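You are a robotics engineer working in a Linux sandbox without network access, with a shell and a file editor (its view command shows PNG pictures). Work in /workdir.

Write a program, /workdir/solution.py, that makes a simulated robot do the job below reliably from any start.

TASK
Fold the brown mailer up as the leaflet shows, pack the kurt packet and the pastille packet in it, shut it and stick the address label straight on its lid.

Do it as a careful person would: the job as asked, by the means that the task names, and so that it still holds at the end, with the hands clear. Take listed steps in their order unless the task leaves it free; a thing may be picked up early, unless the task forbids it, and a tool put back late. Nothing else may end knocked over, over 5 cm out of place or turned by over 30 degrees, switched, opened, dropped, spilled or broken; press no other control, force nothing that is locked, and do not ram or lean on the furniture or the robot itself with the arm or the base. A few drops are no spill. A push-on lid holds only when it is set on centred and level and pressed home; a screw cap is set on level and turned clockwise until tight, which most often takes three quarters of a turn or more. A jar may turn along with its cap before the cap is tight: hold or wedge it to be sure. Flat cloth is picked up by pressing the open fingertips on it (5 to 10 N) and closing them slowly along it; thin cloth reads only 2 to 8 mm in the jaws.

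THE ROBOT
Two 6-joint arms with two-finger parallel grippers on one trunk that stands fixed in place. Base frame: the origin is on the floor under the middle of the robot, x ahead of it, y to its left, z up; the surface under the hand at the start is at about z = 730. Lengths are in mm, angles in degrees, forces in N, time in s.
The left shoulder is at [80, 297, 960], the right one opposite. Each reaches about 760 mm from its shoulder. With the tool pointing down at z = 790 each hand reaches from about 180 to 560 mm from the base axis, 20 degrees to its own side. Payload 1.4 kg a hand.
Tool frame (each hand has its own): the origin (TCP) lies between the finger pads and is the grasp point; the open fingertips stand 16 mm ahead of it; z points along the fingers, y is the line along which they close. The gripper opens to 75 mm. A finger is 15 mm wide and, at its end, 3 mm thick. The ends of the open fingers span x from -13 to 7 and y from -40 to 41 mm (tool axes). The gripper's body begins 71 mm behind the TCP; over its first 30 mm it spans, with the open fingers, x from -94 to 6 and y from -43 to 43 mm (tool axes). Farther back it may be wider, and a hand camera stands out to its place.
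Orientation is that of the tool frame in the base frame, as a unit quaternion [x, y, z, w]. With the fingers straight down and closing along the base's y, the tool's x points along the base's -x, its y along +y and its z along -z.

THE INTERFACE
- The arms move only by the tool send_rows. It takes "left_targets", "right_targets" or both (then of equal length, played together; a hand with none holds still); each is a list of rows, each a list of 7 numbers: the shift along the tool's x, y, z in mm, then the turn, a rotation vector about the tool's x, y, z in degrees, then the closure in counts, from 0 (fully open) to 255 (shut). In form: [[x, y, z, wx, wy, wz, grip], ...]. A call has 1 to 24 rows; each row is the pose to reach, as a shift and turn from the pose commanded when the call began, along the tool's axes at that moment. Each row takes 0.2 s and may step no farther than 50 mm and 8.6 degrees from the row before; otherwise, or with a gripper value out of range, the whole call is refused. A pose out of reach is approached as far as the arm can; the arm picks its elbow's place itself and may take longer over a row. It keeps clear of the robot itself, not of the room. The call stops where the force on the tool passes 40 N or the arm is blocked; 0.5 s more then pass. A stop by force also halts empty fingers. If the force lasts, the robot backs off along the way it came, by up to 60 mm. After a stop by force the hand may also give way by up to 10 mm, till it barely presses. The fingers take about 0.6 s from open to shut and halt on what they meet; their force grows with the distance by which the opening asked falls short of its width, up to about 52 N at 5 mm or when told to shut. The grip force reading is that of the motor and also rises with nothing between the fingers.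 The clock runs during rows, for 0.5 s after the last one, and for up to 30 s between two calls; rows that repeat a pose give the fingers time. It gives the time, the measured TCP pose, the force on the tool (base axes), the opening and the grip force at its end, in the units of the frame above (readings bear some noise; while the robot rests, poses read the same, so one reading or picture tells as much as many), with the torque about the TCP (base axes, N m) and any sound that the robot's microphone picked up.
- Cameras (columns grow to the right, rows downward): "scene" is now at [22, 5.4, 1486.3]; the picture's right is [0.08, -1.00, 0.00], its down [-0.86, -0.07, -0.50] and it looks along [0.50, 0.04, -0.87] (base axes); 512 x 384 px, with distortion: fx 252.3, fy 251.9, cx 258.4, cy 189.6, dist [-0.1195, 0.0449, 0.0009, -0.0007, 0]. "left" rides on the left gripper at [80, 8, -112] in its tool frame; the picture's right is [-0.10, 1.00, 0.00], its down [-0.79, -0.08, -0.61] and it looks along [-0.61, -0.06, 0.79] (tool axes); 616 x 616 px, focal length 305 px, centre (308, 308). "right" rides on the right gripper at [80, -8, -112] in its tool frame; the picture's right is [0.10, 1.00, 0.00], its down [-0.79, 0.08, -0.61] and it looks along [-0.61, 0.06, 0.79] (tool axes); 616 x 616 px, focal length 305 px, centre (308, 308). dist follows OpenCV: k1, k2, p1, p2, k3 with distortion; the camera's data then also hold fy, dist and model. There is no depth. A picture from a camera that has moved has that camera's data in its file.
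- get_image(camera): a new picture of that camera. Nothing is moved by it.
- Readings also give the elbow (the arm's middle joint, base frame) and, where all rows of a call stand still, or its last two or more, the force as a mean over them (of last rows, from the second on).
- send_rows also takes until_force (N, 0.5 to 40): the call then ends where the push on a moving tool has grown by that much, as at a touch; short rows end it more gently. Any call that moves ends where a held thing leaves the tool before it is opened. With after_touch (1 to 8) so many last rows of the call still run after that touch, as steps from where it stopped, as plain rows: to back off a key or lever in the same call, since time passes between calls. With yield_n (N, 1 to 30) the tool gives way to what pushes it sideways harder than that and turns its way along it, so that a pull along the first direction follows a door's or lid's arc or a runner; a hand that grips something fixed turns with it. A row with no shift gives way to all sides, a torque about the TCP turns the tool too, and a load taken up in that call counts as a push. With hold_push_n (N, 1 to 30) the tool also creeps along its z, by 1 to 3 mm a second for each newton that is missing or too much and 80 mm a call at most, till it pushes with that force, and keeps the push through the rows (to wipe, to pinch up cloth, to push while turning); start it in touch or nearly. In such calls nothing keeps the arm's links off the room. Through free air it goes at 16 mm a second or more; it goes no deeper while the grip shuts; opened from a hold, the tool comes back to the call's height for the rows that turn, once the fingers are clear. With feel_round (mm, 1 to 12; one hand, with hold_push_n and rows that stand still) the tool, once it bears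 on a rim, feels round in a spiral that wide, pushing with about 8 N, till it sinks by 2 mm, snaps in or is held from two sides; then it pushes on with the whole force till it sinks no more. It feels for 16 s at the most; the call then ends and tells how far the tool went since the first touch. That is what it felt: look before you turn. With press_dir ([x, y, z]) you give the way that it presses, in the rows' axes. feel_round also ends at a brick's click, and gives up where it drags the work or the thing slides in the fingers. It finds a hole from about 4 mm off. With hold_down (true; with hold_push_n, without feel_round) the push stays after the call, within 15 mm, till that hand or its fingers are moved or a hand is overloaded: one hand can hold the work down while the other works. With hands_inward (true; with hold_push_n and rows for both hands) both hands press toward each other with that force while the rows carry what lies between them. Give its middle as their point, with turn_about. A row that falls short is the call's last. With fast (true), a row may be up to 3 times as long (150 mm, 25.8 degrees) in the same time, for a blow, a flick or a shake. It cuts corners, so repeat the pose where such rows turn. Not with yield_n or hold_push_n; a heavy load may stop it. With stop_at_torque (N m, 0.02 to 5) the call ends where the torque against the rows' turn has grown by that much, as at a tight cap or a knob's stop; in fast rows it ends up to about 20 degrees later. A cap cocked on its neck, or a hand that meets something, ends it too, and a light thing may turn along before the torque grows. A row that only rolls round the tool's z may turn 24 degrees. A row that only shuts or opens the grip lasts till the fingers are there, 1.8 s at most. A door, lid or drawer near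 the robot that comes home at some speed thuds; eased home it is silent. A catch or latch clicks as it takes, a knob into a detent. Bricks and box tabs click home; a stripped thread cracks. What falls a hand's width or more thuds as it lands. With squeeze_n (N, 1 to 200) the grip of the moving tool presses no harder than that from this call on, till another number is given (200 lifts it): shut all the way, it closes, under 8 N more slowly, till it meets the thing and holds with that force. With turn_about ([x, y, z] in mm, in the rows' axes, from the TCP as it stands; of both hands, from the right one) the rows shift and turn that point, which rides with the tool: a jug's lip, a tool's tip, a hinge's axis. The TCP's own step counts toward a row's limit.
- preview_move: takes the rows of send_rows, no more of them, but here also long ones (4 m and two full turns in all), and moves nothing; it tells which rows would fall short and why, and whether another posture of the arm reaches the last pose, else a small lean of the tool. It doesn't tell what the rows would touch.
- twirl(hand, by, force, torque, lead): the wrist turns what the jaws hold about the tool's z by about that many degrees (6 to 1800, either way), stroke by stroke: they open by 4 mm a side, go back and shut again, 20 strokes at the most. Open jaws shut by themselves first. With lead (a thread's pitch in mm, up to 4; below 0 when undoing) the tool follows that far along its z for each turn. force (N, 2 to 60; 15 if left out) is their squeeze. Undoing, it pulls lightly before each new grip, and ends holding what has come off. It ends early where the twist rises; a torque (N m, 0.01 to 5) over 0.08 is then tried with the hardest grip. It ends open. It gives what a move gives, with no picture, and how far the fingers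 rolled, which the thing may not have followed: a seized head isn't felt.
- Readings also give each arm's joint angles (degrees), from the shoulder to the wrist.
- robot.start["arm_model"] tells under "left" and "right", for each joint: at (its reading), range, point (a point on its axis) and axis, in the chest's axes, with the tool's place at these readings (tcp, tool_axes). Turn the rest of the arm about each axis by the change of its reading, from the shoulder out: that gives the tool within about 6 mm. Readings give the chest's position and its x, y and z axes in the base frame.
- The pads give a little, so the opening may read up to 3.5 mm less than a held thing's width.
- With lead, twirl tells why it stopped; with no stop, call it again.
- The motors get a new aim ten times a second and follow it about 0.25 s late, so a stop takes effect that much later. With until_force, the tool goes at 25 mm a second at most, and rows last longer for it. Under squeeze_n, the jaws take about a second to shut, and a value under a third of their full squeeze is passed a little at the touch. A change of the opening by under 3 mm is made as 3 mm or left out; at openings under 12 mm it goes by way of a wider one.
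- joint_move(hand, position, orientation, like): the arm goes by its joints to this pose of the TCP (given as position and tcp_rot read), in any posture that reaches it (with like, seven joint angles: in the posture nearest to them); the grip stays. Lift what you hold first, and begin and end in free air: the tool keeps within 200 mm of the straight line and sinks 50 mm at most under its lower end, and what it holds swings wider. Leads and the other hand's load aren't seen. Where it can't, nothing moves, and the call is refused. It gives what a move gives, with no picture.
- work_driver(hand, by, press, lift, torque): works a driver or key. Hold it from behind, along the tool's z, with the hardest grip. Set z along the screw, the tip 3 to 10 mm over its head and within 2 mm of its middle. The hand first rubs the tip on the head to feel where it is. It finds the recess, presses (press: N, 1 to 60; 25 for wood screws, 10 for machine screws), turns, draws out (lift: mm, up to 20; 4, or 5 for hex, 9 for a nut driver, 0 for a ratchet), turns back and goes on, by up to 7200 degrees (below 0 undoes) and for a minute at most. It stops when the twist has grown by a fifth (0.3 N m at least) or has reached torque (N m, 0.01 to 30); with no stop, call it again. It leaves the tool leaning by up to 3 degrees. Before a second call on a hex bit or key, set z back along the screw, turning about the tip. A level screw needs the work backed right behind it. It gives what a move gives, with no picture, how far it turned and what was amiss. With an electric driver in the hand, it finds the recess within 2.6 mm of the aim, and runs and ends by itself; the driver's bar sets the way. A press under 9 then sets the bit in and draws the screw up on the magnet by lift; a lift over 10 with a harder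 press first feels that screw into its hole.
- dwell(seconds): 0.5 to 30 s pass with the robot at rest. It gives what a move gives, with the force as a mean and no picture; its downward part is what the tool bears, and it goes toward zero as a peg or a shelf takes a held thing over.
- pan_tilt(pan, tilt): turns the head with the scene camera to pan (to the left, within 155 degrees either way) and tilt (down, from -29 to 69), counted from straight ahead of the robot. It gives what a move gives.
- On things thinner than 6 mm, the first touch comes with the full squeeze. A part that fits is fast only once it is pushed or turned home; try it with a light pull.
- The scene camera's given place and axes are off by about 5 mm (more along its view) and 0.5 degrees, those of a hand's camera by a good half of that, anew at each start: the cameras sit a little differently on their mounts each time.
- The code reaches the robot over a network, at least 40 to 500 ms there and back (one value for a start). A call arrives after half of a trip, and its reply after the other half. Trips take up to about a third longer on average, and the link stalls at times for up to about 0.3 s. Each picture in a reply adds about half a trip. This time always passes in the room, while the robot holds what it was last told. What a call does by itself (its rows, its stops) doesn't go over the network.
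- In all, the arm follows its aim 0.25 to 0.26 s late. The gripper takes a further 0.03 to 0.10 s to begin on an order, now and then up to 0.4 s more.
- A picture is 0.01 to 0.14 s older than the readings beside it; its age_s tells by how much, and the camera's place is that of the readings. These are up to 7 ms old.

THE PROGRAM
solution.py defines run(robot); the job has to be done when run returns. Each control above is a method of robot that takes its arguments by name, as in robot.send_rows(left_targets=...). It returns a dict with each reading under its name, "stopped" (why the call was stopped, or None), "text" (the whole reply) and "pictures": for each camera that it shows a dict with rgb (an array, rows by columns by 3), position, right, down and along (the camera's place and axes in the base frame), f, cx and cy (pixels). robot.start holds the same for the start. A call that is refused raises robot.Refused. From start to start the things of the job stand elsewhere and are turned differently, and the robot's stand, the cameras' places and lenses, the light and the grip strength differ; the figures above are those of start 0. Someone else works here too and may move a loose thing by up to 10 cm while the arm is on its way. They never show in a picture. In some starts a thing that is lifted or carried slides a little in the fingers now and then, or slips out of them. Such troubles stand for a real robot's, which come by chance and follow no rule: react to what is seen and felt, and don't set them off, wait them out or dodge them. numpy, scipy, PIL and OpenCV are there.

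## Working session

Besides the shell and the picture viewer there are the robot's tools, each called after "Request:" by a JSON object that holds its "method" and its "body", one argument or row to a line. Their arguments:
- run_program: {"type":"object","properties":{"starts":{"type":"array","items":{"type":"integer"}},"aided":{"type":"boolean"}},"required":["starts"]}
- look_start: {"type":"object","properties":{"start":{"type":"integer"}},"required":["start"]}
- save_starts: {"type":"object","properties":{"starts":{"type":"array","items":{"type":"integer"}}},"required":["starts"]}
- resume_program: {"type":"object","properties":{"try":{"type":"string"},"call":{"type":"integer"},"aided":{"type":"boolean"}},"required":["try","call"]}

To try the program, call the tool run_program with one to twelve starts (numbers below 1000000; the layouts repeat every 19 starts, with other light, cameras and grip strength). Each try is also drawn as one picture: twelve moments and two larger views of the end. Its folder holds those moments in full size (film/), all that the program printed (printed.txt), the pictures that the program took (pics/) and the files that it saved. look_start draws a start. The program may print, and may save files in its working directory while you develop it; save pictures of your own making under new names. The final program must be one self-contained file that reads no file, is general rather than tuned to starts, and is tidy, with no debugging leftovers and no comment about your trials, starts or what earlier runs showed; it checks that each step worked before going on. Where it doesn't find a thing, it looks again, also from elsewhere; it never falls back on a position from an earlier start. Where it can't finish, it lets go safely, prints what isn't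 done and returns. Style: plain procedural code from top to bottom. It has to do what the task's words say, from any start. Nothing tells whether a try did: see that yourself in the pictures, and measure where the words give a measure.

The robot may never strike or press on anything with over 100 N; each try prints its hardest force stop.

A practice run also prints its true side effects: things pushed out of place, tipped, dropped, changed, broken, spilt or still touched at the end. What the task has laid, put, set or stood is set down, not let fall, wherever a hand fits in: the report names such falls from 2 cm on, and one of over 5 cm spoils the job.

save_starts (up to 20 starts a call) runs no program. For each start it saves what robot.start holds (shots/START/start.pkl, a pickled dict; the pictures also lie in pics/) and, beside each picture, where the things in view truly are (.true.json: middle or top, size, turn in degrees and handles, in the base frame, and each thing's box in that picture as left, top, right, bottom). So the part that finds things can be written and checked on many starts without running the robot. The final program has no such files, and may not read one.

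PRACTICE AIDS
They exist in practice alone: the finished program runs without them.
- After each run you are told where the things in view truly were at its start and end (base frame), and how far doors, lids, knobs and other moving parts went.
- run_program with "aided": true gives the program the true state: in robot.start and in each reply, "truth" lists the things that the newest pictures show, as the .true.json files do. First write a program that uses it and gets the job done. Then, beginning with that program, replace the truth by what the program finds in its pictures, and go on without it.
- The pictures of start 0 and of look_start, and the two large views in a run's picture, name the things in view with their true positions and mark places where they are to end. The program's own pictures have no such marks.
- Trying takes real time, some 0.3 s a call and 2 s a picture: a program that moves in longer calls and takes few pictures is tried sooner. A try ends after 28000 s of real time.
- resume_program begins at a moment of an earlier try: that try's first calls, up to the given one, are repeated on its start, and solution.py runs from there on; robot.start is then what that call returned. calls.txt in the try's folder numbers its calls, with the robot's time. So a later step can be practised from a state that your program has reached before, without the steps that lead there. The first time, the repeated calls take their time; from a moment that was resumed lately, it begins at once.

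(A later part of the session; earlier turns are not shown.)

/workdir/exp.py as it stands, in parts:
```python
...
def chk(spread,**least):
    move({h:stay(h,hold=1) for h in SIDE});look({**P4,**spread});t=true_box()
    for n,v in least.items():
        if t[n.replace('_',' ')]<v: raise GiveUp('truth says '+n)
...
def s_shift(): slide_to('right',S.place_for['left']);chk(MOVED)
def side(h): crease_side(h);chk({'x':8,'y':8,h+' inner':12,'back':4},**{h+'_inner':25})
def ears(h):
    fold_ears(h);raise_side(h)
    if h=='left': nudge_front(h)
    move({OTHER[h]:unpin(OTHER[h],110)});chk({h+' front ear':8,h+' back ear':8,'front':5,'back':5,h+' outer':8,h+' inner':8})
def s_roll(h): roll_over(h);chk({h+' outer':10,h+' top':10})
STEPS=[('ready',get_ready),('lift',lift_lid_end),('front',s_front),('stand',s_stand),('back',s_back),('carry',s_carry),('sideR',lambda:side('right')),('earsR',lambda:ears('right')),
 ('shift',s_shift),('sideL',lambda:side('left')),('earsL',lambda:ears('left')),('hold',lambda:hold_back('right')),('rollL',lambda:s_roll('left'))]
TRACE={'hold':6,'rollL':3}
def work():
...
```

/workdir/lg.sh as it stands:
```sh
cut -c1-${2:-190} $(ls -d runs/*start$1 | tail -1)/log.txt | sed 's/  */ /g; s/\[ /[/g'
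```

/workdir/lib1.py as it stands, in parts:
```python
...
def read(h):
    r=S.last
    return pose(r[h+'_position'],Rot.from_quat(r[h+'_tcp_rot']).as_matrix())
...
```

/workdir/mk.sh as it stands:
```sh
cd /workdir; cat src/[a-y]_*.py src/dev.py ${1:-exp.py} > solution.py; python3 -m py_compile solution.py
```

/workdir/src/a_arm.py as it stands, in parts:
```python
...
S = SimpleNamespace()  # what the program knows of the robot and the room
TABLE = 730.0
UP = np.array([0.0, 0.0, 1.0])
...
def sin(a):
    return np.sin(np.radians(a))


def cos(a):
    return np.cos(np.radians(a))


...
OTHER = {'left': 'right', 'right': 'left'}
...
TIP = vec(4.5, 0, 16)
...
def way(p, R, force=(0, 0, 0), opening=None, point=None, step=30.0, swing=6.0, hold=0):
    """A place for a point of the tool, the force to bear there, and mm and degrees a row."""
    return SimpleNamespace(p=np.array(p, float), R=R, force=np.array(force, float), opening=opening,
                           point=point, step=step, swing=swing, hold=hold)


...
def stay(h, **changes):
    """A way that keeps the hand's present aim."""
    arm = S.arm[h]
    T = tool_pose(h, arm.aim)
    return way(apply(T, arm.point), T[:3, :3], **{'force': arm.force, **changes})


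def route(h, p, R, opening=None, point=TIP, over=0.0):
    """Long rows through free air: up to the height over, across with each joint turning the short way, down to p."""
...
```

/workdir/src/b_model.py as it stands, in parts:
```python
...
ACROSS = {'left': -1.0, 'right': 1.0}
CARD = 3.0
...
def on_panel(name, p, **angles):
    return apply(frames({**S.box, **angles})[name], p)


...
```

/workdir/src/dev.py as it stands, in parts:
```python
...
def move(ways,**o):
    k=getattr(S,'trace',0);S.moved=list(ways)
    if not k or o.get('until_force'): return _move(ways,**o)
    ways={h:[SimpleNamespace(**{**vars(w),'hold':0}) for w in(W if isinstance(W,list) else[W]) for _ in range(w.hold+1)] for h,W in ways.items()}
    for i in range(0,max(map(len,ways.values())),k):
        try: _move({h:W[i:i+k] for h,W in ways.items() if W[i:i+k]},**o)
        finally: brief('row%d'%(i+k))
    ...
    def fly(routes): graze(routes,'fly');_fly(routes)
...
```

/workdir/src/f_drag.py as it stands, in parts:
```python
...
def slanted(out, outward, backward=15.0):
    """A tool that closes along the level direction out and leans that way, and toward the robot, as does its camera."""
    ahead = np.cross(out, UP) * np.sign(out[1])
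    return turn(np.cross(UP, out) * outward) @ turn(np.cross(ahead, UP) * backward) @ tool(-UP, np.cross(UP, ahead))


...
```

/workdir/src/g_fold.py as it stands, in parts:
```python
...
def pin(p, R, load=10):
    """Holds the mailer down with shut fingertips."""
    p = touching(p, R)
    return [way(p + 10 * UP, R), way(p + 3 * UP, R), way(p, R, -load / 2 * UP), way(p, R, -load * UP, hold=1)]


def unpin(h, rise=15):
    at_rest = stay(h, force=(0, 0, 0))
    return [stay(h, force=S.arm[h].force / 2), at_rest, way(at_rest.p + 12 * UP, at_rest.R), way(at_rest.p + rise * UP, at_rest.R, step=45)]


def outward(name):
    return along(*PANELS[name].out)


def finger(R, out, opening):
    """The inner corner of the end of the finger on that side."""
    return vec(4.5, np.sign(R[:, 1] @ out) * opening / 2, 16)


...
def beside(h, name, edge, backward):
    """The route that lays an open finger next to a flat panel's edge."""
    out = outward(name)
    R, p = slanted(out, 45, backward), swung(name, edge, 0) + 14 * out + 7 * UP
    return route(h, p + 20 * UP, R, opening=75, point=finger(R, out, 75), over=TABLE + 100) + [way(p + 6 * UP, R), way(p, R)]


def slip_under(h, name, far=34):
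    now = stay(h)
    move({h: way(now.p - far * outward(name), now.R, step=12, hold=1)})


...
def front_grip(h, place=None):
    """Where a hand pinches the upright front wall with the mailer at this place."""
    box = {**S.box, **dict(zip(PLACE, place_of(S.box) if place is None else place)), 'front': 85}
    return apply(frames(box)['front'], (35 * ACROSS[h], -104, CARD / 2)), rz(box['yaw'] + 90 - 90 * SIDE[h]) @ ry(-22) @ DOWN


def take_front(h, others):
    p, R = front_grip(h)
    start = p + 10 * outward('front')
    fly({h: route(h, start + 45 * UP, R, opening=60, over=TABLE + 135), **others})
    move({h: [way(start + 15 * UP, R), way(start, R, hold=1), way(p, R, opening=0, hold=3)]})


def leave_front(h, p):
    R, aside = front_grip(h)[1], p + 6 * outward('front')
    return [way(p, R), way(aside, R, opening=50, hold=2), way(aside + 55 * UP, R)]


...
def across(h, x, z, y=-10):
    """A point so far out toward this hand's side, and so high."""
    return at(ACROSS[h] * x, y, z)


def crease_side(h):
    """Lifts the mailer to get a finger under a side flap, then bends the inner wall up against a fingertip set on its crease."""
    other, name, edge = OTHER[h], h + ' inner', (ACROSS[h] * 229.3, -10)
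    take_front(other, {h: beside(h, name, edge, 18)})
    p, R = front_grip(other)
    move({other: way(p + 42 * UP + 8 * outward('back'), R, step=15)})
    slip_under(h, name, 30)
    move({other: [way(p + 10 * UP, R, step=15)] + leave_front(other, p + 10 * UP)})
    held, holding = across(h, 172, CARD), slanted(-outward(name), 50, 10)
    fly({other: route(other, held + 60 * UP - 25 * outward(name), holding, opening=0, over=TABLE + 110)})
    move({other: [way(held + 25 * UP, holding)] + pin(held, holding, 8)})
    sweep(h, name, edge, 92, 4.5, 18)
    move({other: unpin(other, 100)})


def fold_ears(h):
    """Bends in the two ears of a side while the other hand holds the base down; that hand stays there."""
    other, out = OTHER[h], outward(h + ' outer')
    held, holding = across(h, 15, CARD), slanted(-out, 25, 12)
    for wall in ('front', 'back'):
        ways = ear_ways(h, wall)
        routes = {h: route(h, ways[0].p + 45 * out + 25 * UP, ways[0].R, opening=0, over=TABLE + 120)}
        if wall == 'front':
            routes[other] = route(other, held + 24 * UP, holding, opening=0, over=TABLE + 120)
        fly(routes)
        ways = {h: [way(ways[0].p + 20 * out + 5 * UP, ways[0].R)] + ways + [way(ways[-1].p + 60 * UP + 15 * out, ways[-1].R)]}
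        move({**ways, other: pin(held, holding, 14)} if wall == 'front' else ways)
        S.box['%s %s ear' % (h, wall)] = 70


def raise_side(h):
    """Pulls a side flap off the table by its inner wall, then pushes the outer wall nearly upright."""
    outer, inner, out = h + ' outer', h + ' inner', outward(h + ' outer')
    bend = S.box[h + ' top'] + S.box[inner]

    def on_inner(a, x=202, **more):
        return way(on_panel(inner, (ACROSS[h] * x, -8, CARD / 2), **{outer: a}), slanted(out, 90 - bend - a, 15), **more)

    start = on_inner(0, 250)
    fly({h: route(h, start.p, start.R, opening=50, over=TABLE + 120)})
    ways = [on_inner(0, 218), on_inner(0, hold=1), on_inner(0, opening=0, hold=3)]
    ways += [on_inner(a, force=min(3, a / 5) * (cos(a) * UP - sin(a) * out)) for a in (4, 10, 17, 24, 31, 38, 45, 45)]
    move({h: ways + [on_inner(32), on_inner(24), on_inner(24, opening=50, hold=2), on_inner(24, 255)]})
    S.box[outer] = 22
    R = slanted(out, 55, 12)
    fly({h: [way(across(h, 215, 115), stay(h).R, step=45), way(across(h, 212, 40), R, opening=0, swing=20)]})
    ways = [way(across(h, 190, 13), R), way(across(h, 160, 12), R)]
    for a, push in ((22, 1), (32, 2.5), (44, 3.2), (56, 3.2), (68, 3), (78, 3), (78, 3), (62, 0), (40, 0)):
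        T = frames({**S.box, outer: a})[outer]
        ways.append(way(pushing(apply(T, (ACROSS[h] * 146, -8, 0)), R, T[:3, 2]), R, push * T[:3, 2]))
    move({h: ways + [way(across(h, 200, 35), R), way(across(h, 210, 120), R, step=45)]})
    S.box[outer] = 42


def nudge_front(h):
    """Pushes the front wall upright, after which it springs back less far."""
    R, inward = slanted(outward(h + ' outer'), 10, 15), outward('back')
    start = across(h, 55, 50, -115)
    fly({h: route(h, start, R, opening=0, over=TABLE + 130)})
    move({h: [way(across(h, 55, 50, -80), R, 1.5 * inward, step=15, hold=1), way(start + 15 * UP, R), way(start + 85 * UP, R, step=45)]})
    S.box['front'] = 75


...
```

Request:
{"method": "run_program", "body": {
  "starts": [29,41,24,56],
  "aided": true
}}

```text
start 29: the program ran to its end; ended at 196 s after 105 calls; force stops 1, the hardest at 49 N; side effects: kp box front is still touched; kp label feed is still touched; kp box is still touched; picture: runs/041_start29/film.png
truly, at the start (base frame, mm): brown mailer middle [356.0, 103.0, 731.0], turned -91.0 degrees; kurt packet middle [402.0, 444.0, 740.0], turned -34.0 degrees; brown mailer inside top [360.0, 103.0, 733.0], turned -91.0 degrees; pastille packet middle [514.0, 293.0, 739.0], turned 78.0 degrees; address label middle [439.0, -247.0, 805.0], turned -73.0 degrees; brown mailer left inner wall middle [360.0, 302.0, 731.0], turned to 0.0 degrees (shut 90.0, open 0.0); brown mailer right front ear middle [259.0, -19.0, 731.0], turned to -0.0 degrees (shut 90.0, open 0.0); brown mailer left wall top middle [359.0, 268.0, 731.0], turned to 0.0 degrees (shut 90.0, open 0.0); brown mailer left outer wall middle [359.0, 233.0, 731.0], turned to 0.0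 degrees (shut 90.0, open 0.0); brown mailer right outer wall middle [353.0, -27.0, 731.0], turned to 0.0 degrees (shut 90.0, open 0.0); brown mailer front wall middle [260.0, 105.0, 731.0], turned to 0.0 degrees (shut 90.0, open 0.0); brown mailer right wall top middle [352.0, -62.0, 731.0], turned to 0.0 degrees (shut 90.0, open 0.0); brown mailer left front ear middle [264.0, 228.0, 731.0], turned to -0.0 degrees (shut 90.0, open 0.0); brown mailer right inner wall middle [351.0, -96.0, 731.0], turned to 0.0 degrees (shut 90.0, open 0.0); brown mailer left back ear middle [453.0, 224.0, 731.0], turned to 0.0 degrees (shut 90.0, open 0.0); brown mailer right back ear middle [447.0, -23.0, 731.0], turned to 0.0 degrees (shut 90.0, open 0.0)
truly, at the end (base frame, mm): brown mailer middle [460.0, 42.0, 768.0], turned -7.0 degrees; kurt packet middle [383.0, 516.0, 740.0], turned -34.0 degrees; brown mailer inside top [460.0, 47.0, 768.0], turned -7.0 degrees; pastille packet middle [511.0, 503.0, 739.0], turned 79.0 degrees; address label middle [439.0, -247.0, 805.0], turned -73.0 degrees; brown mailer front wall middle [459.0, 9.0, 808.0], turned to 126.4 degrees (shut 90.0, open 0.0); brown mailer left front ear middle [337.0, 23.0, 820.0], turned to -1.2 degrees (shut 90.0, open 0.0); brown mailer left outer wall middle [331.0, 58.0, 781.0], turned to 0.6 degrees (shut 90.0, open 0.0); brown mailer back wall middle [469.0, 132.0, 753.0], turned to 36.6 degrees (shut 90.0, open 0.0); brown mailer right front ear middle [564.0, -19.0, 820.0], turned to -67.9 degrees (shut 90.0, open 0.0); brown mailer left wall top middle [297.0, 63.0, 785.0], turned to 0.0 degrees (shut 90.0, open 0.0); brown mailer left back ear middle [347.0, 146.0, 765.0], turned to 1.1 degrees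 (shut 90.0, open 0.0); brown mailer right outer wall middle [588.0, 27.0, 757.0], turned to 2.8 degrees (shut 90.0, open 0.0); brown mailer left inner wall middle [263.0, 67.0, 788.0], turned to -0.0 degrees (shut 90.0, open 0.0); label feeder middle [470.0, -237.0, 767.0], turned -73.0 degrees; brown mailer right wall top middle [623.0, 23.0, 755.0], turned to 1.3 degrees (shut 90.0, open 0.0)
truly, parts that move: brown mailer left inner wall turns from 90 (shut) to 0 (open) degrees: 0 at the start, 0 to 0 on the way, -0 at the end; brown mailer right front ear turns from 90 (shut) to 0 (open) degrees: -0 at the start, -67.9 to 0.2 on the way, -67.9 at the end; brown mailer left wall top turns from 90 (shut) to 0 (open) degrees: 0 at the start, 0 to 0.1 on the way, 0 at the end; brown mailer left outer wall turns from 90 (shut) to 0 (open) degrees: 0 at the start, 0 to 0.7 on the way, 0.6 at the end; brown mailer right outer wall turns from 90 (shut) to 0 (open) degrees: 0 at the start, -0.2 to 2.9 on the way, 2.8 at the end; brown mailer front wall turns from 90 (shut) to 0 (open) degrees: 0 at the start, 0 to 126.8 on the way, 126.4 at the end; brown mailer right wall top turns from 90 (shut) to 0 (open) degrees: 0 at the start, 0 to 1.4 on the way, 1.3 at the end; brown mailer left front ear turns from 90 (shut) to 0 (open) degrees: -0 at the start, -1.2 to 0.3 on the way, -1.2 at the end

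start 41: the program ran to its end; ended at 96 s after 58 calls; force stops 1, the hardest at 40 N; side effects: kp box is still touched; picture: runs/041_start41/film.png
truly, at the start (base frame, mm): brown mailer middle [503.0, -78.0, 731.0], turned 48.0 degrees; kurt packet middle [394.0, 370.0, 740.0], turned 1.0 degrees; brown mailer inside top [500.0, -76.0, 733.0], turned 48.0 degrees; pastille packet middle [515.0, 479.0, 739.0], turned -69.0 degrees; address label middle [405.0, -359.0, 805.0], turned -104.0 degrees; brown mailer tuck flap middle [297.0, 110.0, 731.0], turned to -0.0 degrees (shut 90.0, open 0.0); label feeder middle [437.0, -367.0, 767.0], turned -104.0 degrees; brown mailer lid middle [364.0, 50.0, 731.0], turned to -0.0 degrees (shut 90.0, open 0.0); brown mailer right lid wing middle [437.0, 132.0, 731.0], turned to 0.0 degrees (shut 90.0, open 0.0); brown mailer left lid wing middle [288.0, -31.0, 731.0], turned to 0.0 degrees (shut 90.0, open 0.0); brown mailer back wall middle [433.0, -14.0, 731.0], turned to -0.0 degrees (shut 90.0, open 0.0); brown mailer left inner wall middle [369.0, -225.0, 731.0], turned to 0.0 degrees (shut 90.0, open 0.0); brown mailer right back ear middle [517.0, 76.0, 731.0], turned to 0.0 degrees (shut 90.0, open 0.0); brown mailer left wall top middle [392.0, -200.0, 731.0], turned to 0.0 degrees (shut 90.0, open 0.0); brown mailer left back ear middle [350.0, -106.0, 731.0], turned to 0.0 degrees (shut 90.0, open 0.0); brown mailer left front ear middle [489.0, -233.0, 731.0], turned to -0.0 degrees (shut 90.0, open 0.0)
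truly, at the end (base frame, mm): brown mailer middle [428.0, -19.0, 731.0], turned 0.0 degrees; kurt packet middle [391.0, 416.0, 740.0], turned 1.0 degrees; brown mailer inside top [428.0, -15.0, 733.0], turned 0.0 degrees; pastille packet middle [515.0, 479.0, 739.0], turned -69.0 degrees; address label middle [405.0, -359.0, 805.0], turned -104.0 degrees; brown mailer tuck flap middle [427.0, 261.0, 732.0], turned to 0.7 degrees (shut 90.0, open 0.0); brown mailer back wall middle [428.0, 77.0, 732.0], turned to 0.8 degrees (shut 90.0, open 0.0); brown mailer front wall middle [428.0, -114.0, 732.0], turned to 0.1 degrees (shut 90.0, open 0.0); brown mailer lid middle [428.0, 171.0, 732.0], turned to -1.1 degrees (shut 90.0, open 0.0); brown mailer left outer wall middle [298.0, -19.0, 732.0], turned to 0.0 degrees (shut 90.0, open 0.0); brown mailer right outer wall middle [558.0, -18.0, 732.0], turned to 0.1 degrees (shut 90.0, open 0.0); brown mailer left back ear middle [304.0, 75.0, 732.0], turned to 0.3 degrees (shut 90.0, open 0.0); brown mailer right back ear middle [551.0, 76.0, 732.0], turned to 0.4 degrees (shut 90.0, open 0.0); brown mailer right lid wing middle [538.0, 172.0, 732.0], turned to 0.1 degrees (shut 90.0, open 0.0); brown mailer left lid wing middle [317.0, 172.0, 732.0], turned to 0.1 degrees (shut 90.0, open 0.0); brown mailer left front ear middle [305.0, -113.0, 732.0], turned to 0.2 degrees (shut 90.0, open 0.0)
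truly, parts that move: brown mailer tuck flap turns from 90 (shut) to 0 (open) degrees: -0 at the start, -0 to 0.8 on the way, 0.7 at the end; brown mailer lid turns from 90 (shut) to 0 (open) degrees: -0 at the start, -1.2 to -0 on the way, -1.1 at the end; brown mailer right lid wing turns from 90 (shut) to 0 (open) degrees: 0 at the start, 0 to 0.2 on the way, 0.1 at the end; brown mailer left lid wing turns from 90 (shut) to 0 (open) degrees: 0 at the start, 0 to 0.2 on the way, 0.1 at the end; brown mailer back wall turns from 90 (shut) to 0 (open) degrees: -0 at the start, -0 to 0.8 on the way, 0.8 at the end; brown mailer left inner wall turns from 90 (shut) to 0 (open) degrees: 0 at the start, 0 to 0 on the way, -0 at the end; brown mailer right back ear turns from 90 (shut) to 0 (open) degrees: 0 at the start, 0 to 0.5 on the way, 0.4 at the end; brown mailer left wall top turns from 90 (shut) to 0 (open) degrees: 0 at the start, -0.1 to 0 on the way, -0.1 at the end

start 24: the program ran to its end; ended at 166 s after 100 calls; force stops 1, the hardest at 40 N; side effects: kp box front is still touched; kp box is still touched; picture: runs/041_start24/film.png
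truly, at the start (base frame, mm): brown mailer middle [429.0, 91.0, 731.0], turned -55.0 degrees; kurt packet middle [376.0, 366.0, 740.0], turned 24.0 degrees; brown mailer inside top [432.0, 94.0, 733.0], turned -55.0 degrees; pastille packet middle [571.0, 498.0, 739.0], turned 169.0 degrees; address label middle [495.0, -280.0, 805.0], turned -128.0 degrees; brown mailer left inner wall middle [314.0, 254.0, 731.0], turned to 0.0 degrees (shut 90.0, open 0.0); brown mailer left wall top middle [334.0, 226.0, 731.0], turned to 0.0 degrees (shut 90.0, open 0.0); brown mailer left outer wall middle [354.0, 198.0, 731.0], turned to 0.0 degrees (shut 90.0, open 0.0); brown mailer left front ear middle [280.0, 138.0, 731.0], turned to -0.0 degrees (shut 90.0, open 0.0); brown mailer front wall middle [351.0, 37.0, 731.0], turned to 0.0 degrees (shut 90.0, open 0.0); brown mailer left back ear middle [434.0, 247.0, 731.0], turned to 0.0 degrees (shut 90.0, open 0.0); brown mailer right front ear middle [423.0, -64.0, 731.0], turned to -0.0 degrees (shut 90.0, open 0.0); brown mailer left lid wing middle [521.0, 292.0, 731.0], turned to 0.0 degrees (shut 90.0, open 0.0); brown mailer back wall middle [507.0, 147.0, 731.0], turned to -0.0 degrees (shut 90.0, open 0.0); brown mailer right outer wall middle [503.0, -15.0, 731.0], turned to 0.0 degrees (shut 90.0, open 0.0); brown mailer right wall top middle [524.0, -43.0, 731.0], turned to 0.0 degrees (shut 90.0, open 0.0)
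truly, at the end (base frame, mm): brown mailer middle [490.0, -16.0, 769.0], turned -13.0 degrees; kurt packet middle [346.0, 416.0, 740.0], turned 22.0 degrees; brown mailer inside top [491.0, -12.0, 769.0], turned -13.0 degrees; pastille packet middle [521.0, 477.0, 739.0], turned 166.0 degrees; address label middle [495.0, -280.0, 805.0], turned -128.0 degrees; brown mailer front wall middle [487.0, -49.0, 806.0], turned to 130.6 degrees (shut 90.0, open 0.0); brown mailer left front ear middle [367.0, -23.0, 820.0], turned to -0.8 degrees (shut 90.0, open 0.0); brown mailer left outer wall middle [364.0, 13.0, 785.0], turned to 0.6 degrees (shut 90.0, open 0.0); brown mailer back wall middle [508.0, 73.0, 756.0], turned to 35.8 degrees (shut 90.0, open 0.0); brown mailer left wall top middle [330.0, 20.0, 789.0], turned to 0.0 degrees (shut 90.0, open 0.0); brown mailer left back ear middle [388.0, 98.0, 771.0], turned to 1.0 degrees (shut 90.0, open 0.0); brown mailer right front ear middle [594.0, -86.0, 814.0], turned to -56.5 degrees (shut 90.0, open 0.0); brown mailer left inner wall middle [297.0, 28.0, 794.0], turned to 0.0 degrees (shut 90.0, open 0.0); brown mailer right outer wall middle [616.0, -44.0, 756.0], turned to 2.9 degrees (shut 90.0, open 0.0); brown mailer right wall top middle [650.0, -51.0, 753.0], turned to 1.3 degrees (shut 90.0, open 0.0); brown mailer lid middle [531.0, 160.0, 782.0], turned to 0.7 degrees (shut 90.0, open 0.0)
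truly, parts that move: brown mailer left inner wall turns from 90 (shut) to 0 (open) degrees: 0 at the start, 0 to 0 on the way, 0 at the end; brown mailer left wall top turns from 90 (shut) to 0 (open) degrees: 0 at the start, 0 to 0 on the way, 0 at the end; brown mailer left outer wall turns from 90 (shut) to 0 (open) degrees: 0 at the start, 0 to 0.7 on the way, 0.6 at the end; brown mailer left front ear turns from 90 (shut) to 0 (open) degrees: -0 at the start, -0.8 to 0.2 on the way, -0.8 at the end; brown mailer front wall turns from 90 (shut) to 0 (open) degrees: 0 at the start, 0 to 130.7 on the way, 130.6 at the end; brown mailer left back ear turns from 90 (shut) to 0 (open) degrees: 0 at the start, 0 to 1 on the way, 1 at the end; brown mailer right front ear turns from 90 (shut) to 0 (open) degrees: -0 at the start, -56.6 to 0.3 on the way, -56.5 at the end; brown mailer left lid wing turns from 90 (shut) to 0 (open) degrees: 0 at the start, 0 to 0.2 on the way, 0.2 at the end

start 56: the program ran to its end; ended at 175 s after 103 calls; force stops 1, the hardest at 40 N; side effects: kp box front is still touched; picture: runs/041_start56/film.png
truly, at the start (base frame, mm): brown mailer middle [443.0, 67.0, 731.0], turned -123.0 degrees; kurt packet middle [291.0, 396.0, 740.0], turned -94.0 degrees; brown mailer inside top [446.0, 65.0, 733.0], turned -123.0 degrees; pastille packet middle [337.0, 253.0, 739.0], turned 94.0 degrees; address label middle [480.0, -373.0, 805.0], turned -71.0 degrees; brown mailer right front ear middle [296.0, 15.0, 731.0], turned to -0.0 degrees (shut 90.0, open 0.0); brown mailer right inner wall middle [333.0, -99.0, 731.0], turned to 0.0 degrees (shut 90.0, open 0.0); brown mailer right wall top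 middle [352.0, -71.0, 731.0], turned to 0.0 degrees (shut 90.0, open 0.0); brown mailer right outer wall middle [371.0, -42.0, 731.0], turned to 0.0 degrees (shut 90.0, open 0.0); brown mailer front wall middle [363.0, 119.0, 731.0], turned to 0.0 degrees (shut 90.0, open 0.0); brown mailer right back ear middle [453.0, -88.0, 731.0], turned to 0.0 degrees (shut 90.0, open 0.0); brown mailer left front ear middle [432.0, 222.0, 731.0], turned to -0.0 degrees (shut 90.0, open 0.0); brown mailer back wall middle [522.0, 14.0, 731.0], turned to -0.0 degrees (shut 90.0, open 0.0); brown mailer left outer wall middle [514.0, 175.0, 731.0], turned to 0.0 degrees (shut 90.0, open 0.0); brown mailer left wall top middle [533.0, 204.0, 731.0], turned to 0.0 degrees (shut 90.0, open 0.0); brown mailer right lid wing middle [541.0, -130.0, 731.0], turned to 0.0 degrees (shut 90.0, open 0.0)
truly, at the end (base frame, mm): brown mailer middle [434.0, -88.0, 747.0], turned -2.0 degrees; kurt packet middle [291.0, 396.0, 740.0], turned -94.0 degrees; brown mailer inside top [435.0, -83.0, 748.0], turned -2.0 degrees; pastille packet middle [440.0, 410.0, 739.0], turned 95.0 degrees; address label middle [480.0, -373.0, 805.0], turned -71.0 degrees; brown mailer front wall middle [433.0, -127.0, 783.0], turned to 124.8 degrees (shut 90.0, open 0.0); brown mailer left front ear middle [310.0, -124.0, 783.0], turned to -1.4 degrees (shut 90.0, open 0.0); brown mailer right front ear middle [537.0, -149.0, 802.0], turned to -70.8 degrees (shut 90.0, open 0.0); brown mailer left outer wall middle [305.0, -83.0, 748.0], turned to 0.3 degrees (shut 90.0, open 0.0); brown mailer back wall middle [437.0, 3.0, 745.0], turned to 38.3 degrees (shut 90.0, open 0.0); brown mailer left wall top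 middle [270.0, -82.0, 748.0], turned to -0.0 degrees (shut 90.0, open 0.0); brown mailer left back ear middle [314.0, 6.0, 745.0], turned to 0.4 degrees (shut 90.0, open 0.0); brown mailer right outer wall middle [564.0, -92.0, 747.0], turned to 1.7 degrees (shut 90.0, open 0.0); brown mailer left inner wall middle [235.0, -81.0, 748.0], turned to -0.0 degrees (shut 90.0, open 0.0); brown mailer right wall top middle [599.0, -92.0, 748.0], turned to 1.2 degrees (shut 90.0, open 0.0); brown mailer lid middle [440.0, 89.0, 784.0], turned to -1.1 degrees (shut 90.0, open 0.0)
truly, parts that move: brown mailer right front ear turns from 90 (shut) to 0 (open) degrees: -0 at the start, -70.9 to 0.3 on the way, -70.8 at the end; brown mailer right inner wall turns from 90 (shut) to 0 (open) degrees: 0 at the start, 0 to 1.3 on the way, 1.3 at the end; brown mailer right wall top turns from 90 (shut) to 0 (open) degrees: 0 at the start, 0 to 1.2 on the way, 1.2 at the end; brown mailer right outer wall turns from 90 (shut) to 0 (open) degrees: 0 at the start, 0 to 1.7 on the way, 1.7 at the end; brown mailer front wall turns from 90 (shut) to 0 (open) degrees: 0 at the start, 0 to 125.5 on the way, 124.8 at the end; brown mailer right back ear turns from 90 (shut) to 0 (open) degrees: 0 at the start, 0 to 0.4 on the way, 0.3 at the end; brown mailer left front ear turns from 90 (shut) to 0 (open) degrees: -0 at the start, -1.4 to 0.2 on the way, -1.4 at the end; brown mailer back wall turns from 90 (shut) to 0 (open) degrees: -0 at the start, -0.1 to 47.3 on the way, 38.3 at the end
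```

```bash
cd /workdir; for s in 29 24 56 41; do echo == $s; sh lg.sh $s 200 | grep -aE "CHECK|LOOK|GAVE|TEXT|row|felt" | tail -9; done
```

```text
== 29
 LOOK 8 t179 share 0.96 x 432±0.1(434) y 164±0.1(162) yaw -90±0.0(-90) front 71±0.2(71) back 43±0.5(43) lid 4±0.8(4)
CHECKPOINT carry 179.3
 row99 t185.8 l aim[-35 -67 41] off[1 5 3] w3 box [434, 157, 732] -91.0 {F89, B46}
 row99 t187.1 l aim[-35 -59 83] off[1 6 3] w3 box [437, 157, 753] -90.0 {F70, B46}
 row99 t188.7 r aim[213 -10 8] off[2 2 0] w75 box [434, 162, 753] -90.0 {F70, B45}
 row99 t191.2 l aim[-35 -73 106] off[4 13 8] w50 box [427, 161, 770] -88.0 {iR1, tR1, F66, B44}
 TEXT 195.6 ['stopped in row 3 (left hand): the force on the tool passed its limit at 49 N (the readings are from after the stop); the commanded pose is now the measured one']
 row99 t195.6 l aim[139 -5 91] off[0 0 0] w3 box [460, 42, 768] -7.0 {F127, feL-1, B37, feR-68, beL1, oR3, tR1}
GAVE UP an arm met something
== 24
 LOOK 7 t151 share 0.89 x 434±0.1(441) y 123±0.2(117) yaw -89±0.0(-90) front 70±0.2(70) back 41±0.4(41) lid 3±0.7(3)
CHECKPOINT carry 150.9
 row99 t156.5 l aim[-35 -67 41] off[0 3 2] w3 box [441, 112, 733] -91.0 {F89, B41}
 row99 t157.7 l aim[-35 -59 83] off[0 3 1] w3 box [446, 112, 753] -90.0 {F72, B41}
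 row99 t159.1 r aim[213 -10 8] off[1 1 0] w75 box [444, 115, 752] -90.0 {F72, B41}
 row99 t161.5 l aim[-35 -73 106] off[4 9 7] w50 box [431, 114, 773] -88.0 {iR1, tR1, F64, B40}
 TEXT 166.0 ['stopped in row 5 (left hand): the force on the tool passed its limit at 40 N (the readings are from after the stop); the commanded pose is now the measured one']
 row99 t166.0 l aim[156 7 86] off[0 0 0] w3 box [490, -16, 769] -13.0 {F131, B36, feR-56, oR3, tR1}
GAVE UP an arm met something
== 56
 row99 t160.4 l aim[-200 -30 150] off[0 0 1] w50 r aim[200 -30 150] off[-4 4 2] w0 box [428, 34, 731] -89.0 {}
 LOOK 8 t160 share 0.79 x 431±0.2(428) y 36±0.2(34) yaw -89±0.0(-89) front 68±0.2(68) back 43±0.5(43) lid -1±0.8(-1)
CHECKPOINT carry 160.4
 row99 t166.1 l aim[-35 -67 41] off[2 6 3] w2 box [429, 29, 734] -90.0 {F87, B43}
 row99 t167.3 l aim[-35 -59 83] off[1 4 2] w2 box [430, 30, 754] -89.0 {F70, B43}
 row99 t168.8 r aim[213 -10 8] off[2 -4 -1] w74 box [428, 31, 753] -90.0 {F70, B42}
 row99 t171.2 l aim[-35 -73 106] off[7 9 9] w50 box [427, 33, 764] -90.0 {iR1, tR1, F66, B42}
 TEXT 174.5 ['stopped in row 12 (right hand): the force on the tool passed its limit at 40 N (the readings are from after the stop); the commanded pose is now the measured one']
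GAVE UP an arm met something on its way
== 41
 row99 t73.9 l aim[0 333 47] off[-2 -4 1] w45 r aim[0 20 6] off[-5 1 3] w0 box [428, -19, 731] 0.0 {lid-1}
 row99 t81.6 l aim[0 320 104] off[2 1 2] w0 box [428, -19, 731] 0.0 {}
 row99 t83.2 r aim[0 20 66] off[7 5 6] w0 l aim[0 320 104] off[2 1 2] w0 box [428, -19, 731] 0.0 {}
 LOOK 4 t83 share 0.77 x 422±0.5(428) y -15±0.2(-19) yaw 0±0.1(0) back -4±1.0(1) lid 10±1.6(10) tuck -7±1.0(0)
 row99 t88.3 l aim[-25 315 0] off[-5 0 1] w45 r aim[0 20 6] off[-2 -1 3] w0 box [428, -19, 731] 0.0 {}
 row99 t93.4 l aim[-25 333 47] off[1 -5 -1] w45 r aim[0 20 6] off[-2 -1 3] w0 box [428, -19, 731] 0.0 {lid-1}
 TEXT 96.2 ['stopped in row 12 (left hand): the force on the tool passed its limit at 40 N (the readings are from after the stop); the commanded pose is now the measured one']
 row99 t96.2 l aim[-3 304 3] off[0 0 0] w75 box [428, -19, 731] 0.0 {lid-1}
GAVE UP an arm met something
```

View /workdir/runs/041_start24/film.png

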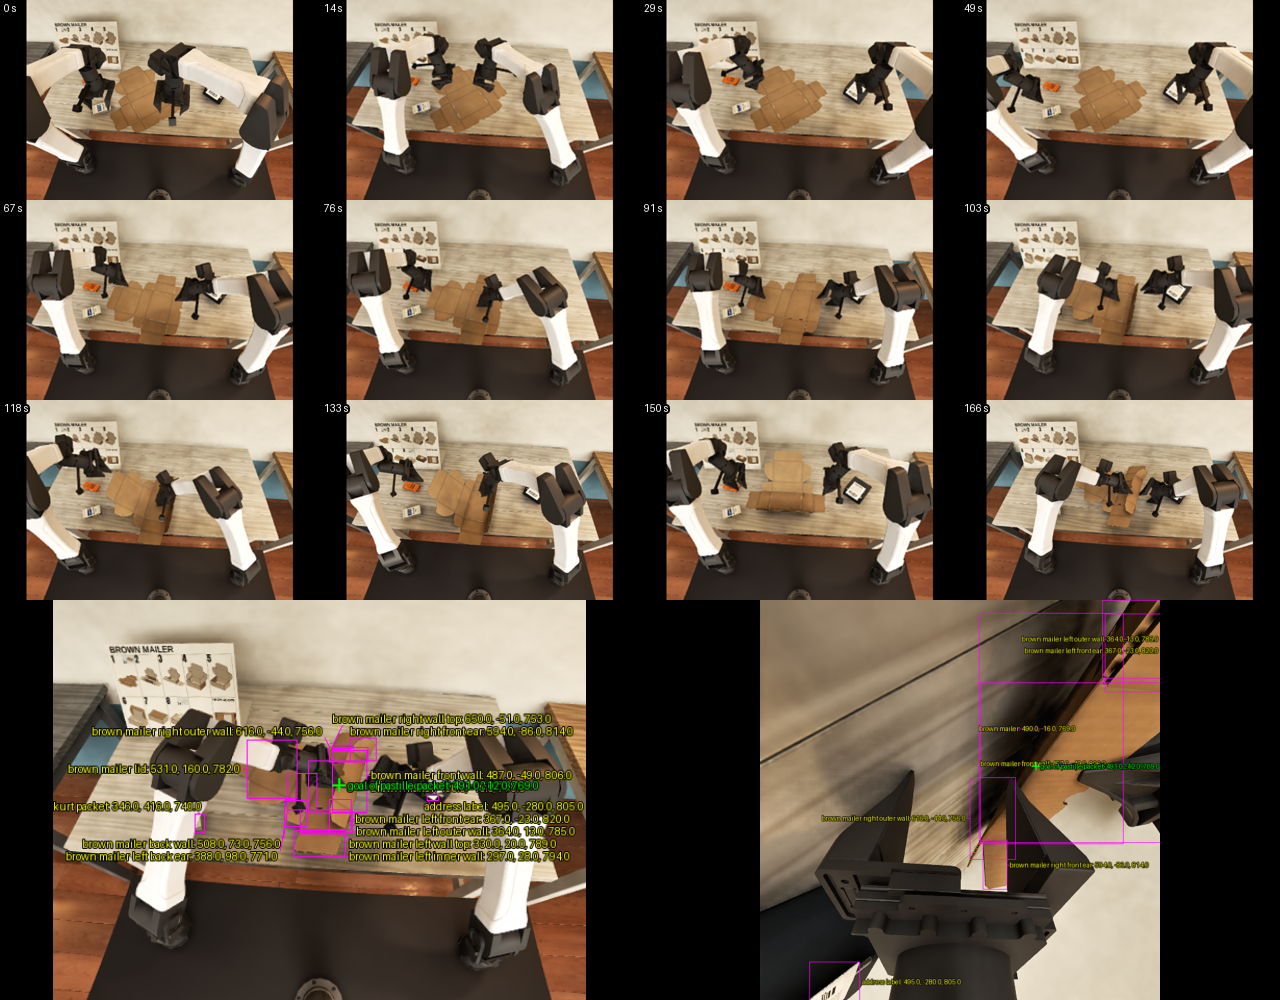

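```bash
cd /workdir; for s in 29 24 56 41; do echo == $s; sh lg.sh $s 200 | awk '/CHECKPOINT ready/{f=1} /CHECKPOINT back/{f=0} f' | grep -aE "CHECK|LOOK|GAVE|TEXT|row" | sed 's/ row99//; s/aim//g' | awk '/LOOK|CHECK/ || /lid|B[0-9]/' | cut -c1-150 | head -24; done
```

```text
== 29
CHECKPOINT ready 84.8
 t95.5 l [0 333 47] off[-1 2 2] w45 r [0 20 6] off[-5 -2 1] w0 box [405, 84, 731] -7.0 {lid3}
 t103.3 l [0 320 104] off[1 3 2] w0 box [405, 84, 731] -7.0 {B12, tuck1}
 t105.5 r [0 20 66] off[6 7 8] w0 l [0 320 104] off[0 3 2] w0 box [405, 84, 731] -7.0 {tuck1, B12, lid6}
 LOOK 4 t106 share 0.93 x 403±0.3(405) y 86±0.2(84) yaw -6±0.1(-7) back 15±0.6(12) lid 3±1.0(6) tuck 1±0.8(1)
CHECKPOINT lift 105.5
 t112.4 l [0 215 6] off[4 4 -2] w0 box [406, 86, 749] -7.0 {lid2, tuck1, B11}
 t113.9 r [30 -106 8] off[0 0 2] w75 box [406, 86, 749] -7.0 {lid2, tuck1, B11}
 t118.5 l [30 8 6] off[-3 -3 0] w0 box [406, 84, 731] -7.0 {F18, B11, lid3}
 t121.0 r [30 -95 42] off[0 7 1] w27 box [406, 85, 731] -6.0 {F59, B10, lid3}
 t125.8 r [30 -119 116] off[5 1 4] w26 box [406, 85, 731] -6.0 {B10, F70, lid3}
 t127.5 l [30 8 96] off[13 -5 10] w0 box [406, 85, 732] -6.0 {F70, B11, lid4}
 t128.7 l [30 8 96] off[6 -4 8] w0 r [30 -119 116] off[3 0 3] w26 box [406, 85, 732] -6.0 {F70, B11, lid4}
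 LOOK 5 t129 share 0.81 x 406±0.4(406) y 85±0.3(85) yaw -6±0.1(-6) front 70±0.6(70) back 13±0.5(11) lid 1±0.6(4)
CHECKPOINT front 128.7
 t135.8 l [-5 268 51] off[-1 -3 0] w2 r [0 10 6] off[-5 -3 2] w0 box [406, 85, 731] -6.0 {tuck7, F70, B9, lid5}
 t142.5 l [-5 246 216] off[9 9 6] w60 box [406, 88, 731] -6.0 {F70, B35, lid6}
 t144.7 r [0 10 66] off[4 8 5] w0 box [406, 88, 731] -6.0 {F70, B35, lid6}
 t145.8 l [-5 246 216] off[0 3 1] w60 r [0 10 66] off[1 5 5] w0 box [406, 88, 731] -6.0 {F70, B35, lid6}
 LOOK 6 t146 share 0.80 x 406±0.3(406) y 87±0.2(88) yaw -6±0.1(-6) back 37±1.4(35) lid -0±2.3(6) tuck 7±1.4(0)
CHECKPOINT stand 145.8
 t156.9 l [0 290 150] off[7 8 0] w0 r [0 -18 5] off[-1 -5 2] w0 box [406, 87, 731] -6.0 {F70, tuck-13, B51}
 t158.6 r [0 -18 95] off[12 9 11] w0 box [406, 87, 731] -6.0 {tuck-13, F70, B51}
 t159.8 l [0 290 150] off[-1 3 2] w0 r [0 -18 95] off[6 2 9] w0 box [406, 87, 731] -6.0 {tuck-13, F70, B51}
== 24
CHECKPOINT ready 66.5
 t75.8 l [0 333 47] off[-4 -1 -1] w46 r [0 20 6] off[-6 -1 0] w0 box [416, 33, 731] -9.0 {lid3}
 t83.2 l [0 320 104] off[2 3 3] w0 box [416, 33, 731] -9.0 {tuck1, B12, lid6}
 t84.8 r [0 20 66] off[4 6 6] w0 l [0 320 104] off[2 4 3] w0 box [416, 33, 732] -9.0 {tuck1, B12, lid6}
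 LOOK 3 t85 share 0.87 x 410±0.4(416) y 39±0.3(33) yaw -8±0.1(-9) back 14±0.9(12) lid 4±1.4(6) tuck 1±1.0(1)
CHECKPOINT lift 84.8
 t90.7 l [0 215 6] off[1 0 -2] w0 box [416, 35, 750] -9.0 {lid3, tuck1, B11}
 t92.1 r [30 -106 8] off[2 2 2] w75 box [416, 35, 750] -9.0 {lid3, tuck1, B11}
 t96.5 l [30 8 6] off[-3 -3 -2] w0 box [416, 33, 731] -9.0 {F15, B11, lid3}
 t98.9 r [30 -95 42] off[1 9 2] w26 box [417, 35, 731] -8.0 {F61, B10, lid4}
 t103.5 r [30 -119 116] off[8 1 3] w26 box [417, 35, 731] -8.0 {B10, F69, lid4}
 t105.0 l [30 8 96] off[13 -5 9] w0 box [417, 35, 732] -8.0 {F69, B10, lid4}
 t106.0 l [30 8 96] off[6 -3 8] w0 r [30 -119 116] off[6 0 2] w26 box [417, 35, 732] -8.0 {F69, B10, lid4}
 LOOK 4 t106 share 0.77 x 411±0.4(417) y 40±0.5(35) yaw -8±0.1(-8) front 72±0.6(69) back 12±0.8(10) lid 2±1.0(4)
CHECKPOINT front 106.0
 t111.8 l [-5 268 51] off[-2 -3 2] w2 r [0 10 6] off[-6 1 1] w0 box [417, 35, 731] -8.0 {tuck8, F69, B10, lid5}
 t118.4 l [-5 246 216] off[7 5 -2] w61 box [419, 39, 731] -9.0 {F69, B35, lid6}
 t120.0 r [0 10 66] off[3 10 5] w0 box [419, 39, 731] -9.0 {F69, B35, lid6}
 t121.0 l [-5 246 216] off[-2 2 -3] w61 r [0 10 66] off[0 6 3] w0 box [419, 39, 731] -9.0 {F69, B35, lid6}
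 LOOK 5 t121 share 0.82 x 409±0.4(419) y 46±0.4(39) yaw -9±0.1(-9) back 41±0.8(35) lid 1±1.2(6) tuck -6±1.1(-0)
CHECKPOINT stand 121.0
 t130.9 l [0 290 150] off[7 7 -1] w0 r [0 -18 5] off[-2 -5 0] w0 box [419, 39, 731] -9.0 {F69, B45, lid1}
 t132.4 r [0 -18 95] off[11 8 13] w0 box [419, 39, 731] -9.0 {F69, B45, lid1}
 t133.4 l [0 290 150] off[-1 3 1] w0 r [0 -18 95] off[5 1 10] w0 box [419, 39, 731] -9.0 {F69, B45, lid1}
== 56
CHECKPOINT ready 74.5
 t84.3 l [0 333 47] off[-6 -1 0] w44 r [0 20 6] off[-6 -2 2] w0 box [404, -10, 731] -8.0 {lid4}
 t91.9 l [0 320 104] off[0 2 2] w0 box [404, -10, 731] -8.0 {tuck1, B12}
 t93.5 r [0 20 66] off[8 7 9] w0 l [0 320 104] off[0 2 2] w0 box [404, -10, 732] -8.0 {tuck1, B12, lid8}
 LOOK 4 t94 share 0.87 x 407±0.3(404) y -8±0.2(-10) yaw -8±0.1(-8) back 13±0.9(12) lid 6±1.5(8) tuck 2±1.3(1)
CHECKPOINT lift 93.5
 t99.7 l [0 215 6] off[-1 1 -2] w0 box [405, -7, 752] -8.0 {lid4, tuck1, B11}
 t101.1 r [30 -106 8] off[1 1 2] w75 box [405, -7, 752] -8.0 {lid4, tuck1, B11}
 t105.5 l [30 8 6] off[-2 -4 0] w0 box [405, -10, 731] -8.0 {F18, B11, lid4}
 t107.9 r [30 -95 42] off[2 7 1] w26 box [405, -9, 731] -7.0 {F58, B10, lid5}
 t112.5 r [30 -119 116] off[8 0 4] w25 box [405, -9, 731] -7.0 {B10, F68, lid5}
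 t114.2 l [30 8 96] off[11 -8 13] w0 box [405, -8, 732] -7.0 {F68, B11, lid5}
 t115.2 l [30 8 96] off[3 -5 11] w0 r [30 -119 116] off[4 0 4] w25 box [405, -8, 732] -7.0 {F68, B11, lid5}
 LOOK 5 t115 share 0.79 x 408±0.4(405) y -6±0.3(-8) yaw -7±0.1(-7) front 70±0.6(68) back 15±0.5(11) lid -2±0.7(5)
CHECKPOINT front 115.2
 t121.0 l [-5 267 53] off[-2 -4 1] w2 r [0 10 6] off[-5 -1 3] w0 box [405, -8, 731] -7.0 {tuck7, F68, B10, lid6}
 t127.5 l [-5 247 215] off[9 4 2] w60 box [406, -6, 731] -8.0 {F68, B34, lid8}
 t129.2 r [0 10 66] off[6 9 9] w0 box [406, -6, 731] -8.0 {F68, B34, lid8}
 t130.2 l [-5 247 215] off[0 1 2] w60 r [0 10 66] off[2 4 7] w0 box [406, -6, 731] -8.0 {F68, B34, lid8}
 LOOK 6 t130 share 0.81 x 408±0.3(406) y -4±0.3(-6) yaw -8±0.1(-8) back 32±0.6(34) lid 10±1.0(8) tuck 1±1.1(-0)
CHECKPOINT stand 130.2
 t140.2 l [0 290 150] off[10 6 2] w0 r [0 -18 5] off[-1 -4 2] w0 box [406, -6, 731] -8.0 {F68, tuck-2, B47}
 t141.8 r [0 -18 95] off[13 7 12] w0 box [406, -6, 731] -8.0 {tuck-2, F68, B47}
 t142.8 l [0 290 150] off[0 3 1] w0 r [0 -18 95] off[6 0 9] w0 box [406, -6, 731] -8.0 {tuck-2, F68, B47}
== 41
CHECKPOINT ready 64.2
 t73.9 l [0 333 47] off[-2 -4 1] w45 r [0 20 6] off[-5 1 3] w0 box [428, -19, 731] 0.0 {lid-1}
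 LOOK 4 t83 share 0.77 x 422±0.5(428) y -15±0.2(-19) yaw 0±0.1(0) back -4±1.0(1) lid 10±1.6(10) tuck -7±1.0(0)
 t93.4 l [-25 333 47] off[1 -5 -1] w45 r [0 20 6] off[-2 -1 3] w0 box [428, -19, 731] 0.0 {lid-1}
 t96.2 l [-3 304 3] off[0 0 0] w75 box [428, -19, 731] 0.0 {lid-1}
```

```bash
cd /workdir; python3 - <<'EOF'
p='/workdir/src/g_fold.py';s=open(p).read()
def sub(a,b,new):
    global s
    i=s.index(a);j=s.index(b,i);s=s[:i]+new+s[j:]
sub('def crease_side(h):','def fold_ears(h):','')
s=s.replace('''"""Bends in the two ears of a side while the other hand holds the base down; that hand stays there."""''','''"""Bends in the two ears of a side while the other hand holds the base down."""''')
s=s.replace('''        S.box['%s %s ear' % (h, wall)] = 70
''','''        S.box['%s %s ear' % (h, wall)] = 70
    move({other: unpin(other, 100)})
''')
sub('def raise_side(h):','def nudge_front(h):','''def raise_side(h):
    """Lifts the mailer to pinch a side flap's inner wall, creases that against the table, then swings the outer wall up by it."""
    other, outer, inner, out = OTHER[h], h + ' outer', h + ' inner', outward(h + ' outer')

    def on_inner(wall, bend, x=204.0, **more):
        p = on_panel(inner, (ACROSS[h] * x, -10, CARD / 2), **{outer: wall, inner: bend})
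        return way(p, slanted(out, 90 - wall - bend, 18), **{'point': TIP, 'swing': 8.3, **more})

    take_front(other, {h: beside(h, inner, (ACROSS[h] * 229.3, -10), 18)})
    p, R = front_grip(other)
    move({other: way(p + 42 * UP + 8 * outward('back'), R, step=15)})
    slip_under(h, inner, 30)
    under, goal = stay(h), on_inner(0, 45)
    ways = [way(under.p + share * (goal.p - under.p), under.R, -3 * share * UP, opening=w, point=finger(under.R, out, w))
            for share, w in ((0, 75), (0.15, 75), (0.3, 55), (0.5, 35), (0.75, 15), (1, 0), (1, 0), (1, 0))]
    ways += [on_inner(0, bend, force=-6 * UP) for bend in (45, 53, 61, 69, 77, 85, 93, 101, 104, 104, 104)]
    ways += [on_inner(0, bend, force=-press * UP) for bend, press in ((96, 5), (88, 4), (80, 3), (72, 2), (64, 1), (57, 1))]
    move({h: ways, other: way(p, R, -2 * UP, step=20)})
    move({other: leave_front(other, p)})
    held, holding = across(h, 10, CARD), slanted(-out, 33, 12)
    fly({other: route(other, held + 24 * UP, holding, opening=0, over=TABLE + 110)})
    move({other: pin(held, holding, 14)})
    ways = [on_inner(a, 57 - a / 4, force=min(3.2, 1 + a / 8) * (cos(a) * UP - sin(a) * out)) for a in (*range(2, 83, 10), 82, 82)]
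    ways += [on_inner(a, bend) for a, bend in ((70, 42), (57, 47), (45, 52))]
    move({h: ways + [on_inner(45, 52, opening=40, hold=2), on_inner(45, 52, 245), on_inner(45, 52, 275)]})
    move({other: unpin(other, 110)})
    S.box.update({outer: 44, inner: 54})


''')
open(p,'w').write(s)
p='/workdir/exp.py';s=open(p).read()
sub('def side(h):','def s_roll','''def ears(h): fold_ears(h);chk({h+' front ear':8,h+' back ear':8,'front':5,'back':5})
def side(h):
    raise_side(h)
    if h=='left': nudge_front(h)
    chk({'x':8,'y':8,'front':5,'back':5,h+' outer':8,h+' inner':8},**{h+'_inner':25})
''')
s=s.replace("('sideR',lambda:side('right')),('earsR',lambda:ears('right'))","('earsR',lambda:ears('right')),('sideR',lambda:side('right'))").replace("('sideL',lambda:side('left')),('earsL',lambda:ears('left'))","('earsL',lambda:ears('left')),('sideL',lambda:side('left'))")
s=s.replace("TRACE={'hold':6,'rollL':3}","TRACE={'sideR':5,'hold':6,'rollL':3}")
open(p,'w').write(s)
EOF
sh mk.sh; N=60 python3 v/mock.py 24 150.9 | uniq; grep -n "150.9\|179.3\|160.4" runs/041_start{24,29,56}/calls.txt | cut -c1-150; grep -n " 64.2" runs/041_start41/calls.txt | cut -c1-150
```

```text
GRAZE ---- done earsR 171.5
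beyond reach right [424.7  16.2 831.5] [ 47.1  77.5  11.5  93.5 117.6  39.5]
beyond reach right [424.5  32.4 832.3] [ 49.9  79.5  11.5  98.9 122.3  43.3]
beyond reach right [424.7  16.2 831.5] [ 47.1  77.5  11.5  93.5 117.6  39.5]
beyond reach right [424.5  32.4 832.3] [ 49.9  79.5  11.5  98.9 122.3  43.3]
beyond reach right [424.7  14.5 830.5] [ 47.2  77.8  11.5  94.  118.3  39.7]
beyond reach right [424.5  32.4 832.3] [ 49.9  79.5  11.5  98.9 122.3  43.3]
beyond reach right [424.7  14.5 830.5] [ 47.2  77.8  11.5  94.  118.3  39.7]
GRAZE ---- done sideR 207.0
GRAZE ---- done shift 220.5
GRAZE ---- done earsL 241.3
GRAZE ---- done sideL 275.0
GRAZE ---- done hold 284.3
  GRAZE move t289 left -2 row 2 ball 6 left inner
  GRAZE move t291 left -3 row 0 ball 6 left inner
  GRAZE move t292 left 2 row 2 ball 6 left inner
  GRAZE move t293 left 2 row 0 ball 6 left inner
  GRAZE move t294 left 2 row 1 ball 6 left inner
GRAZE ---- done rollL 295.2
mock ok: 145 s, 68 calls, 18 pictures
runs/041_start24/calls.txt:90:90 150.9 s send_rows
runs/041_start29/calls.txt:95:95 179.3 s send_rows
runs/041_start56/calls.txt:94:94 160.4 s send_rows
42:42 64.2 s send_rows
```

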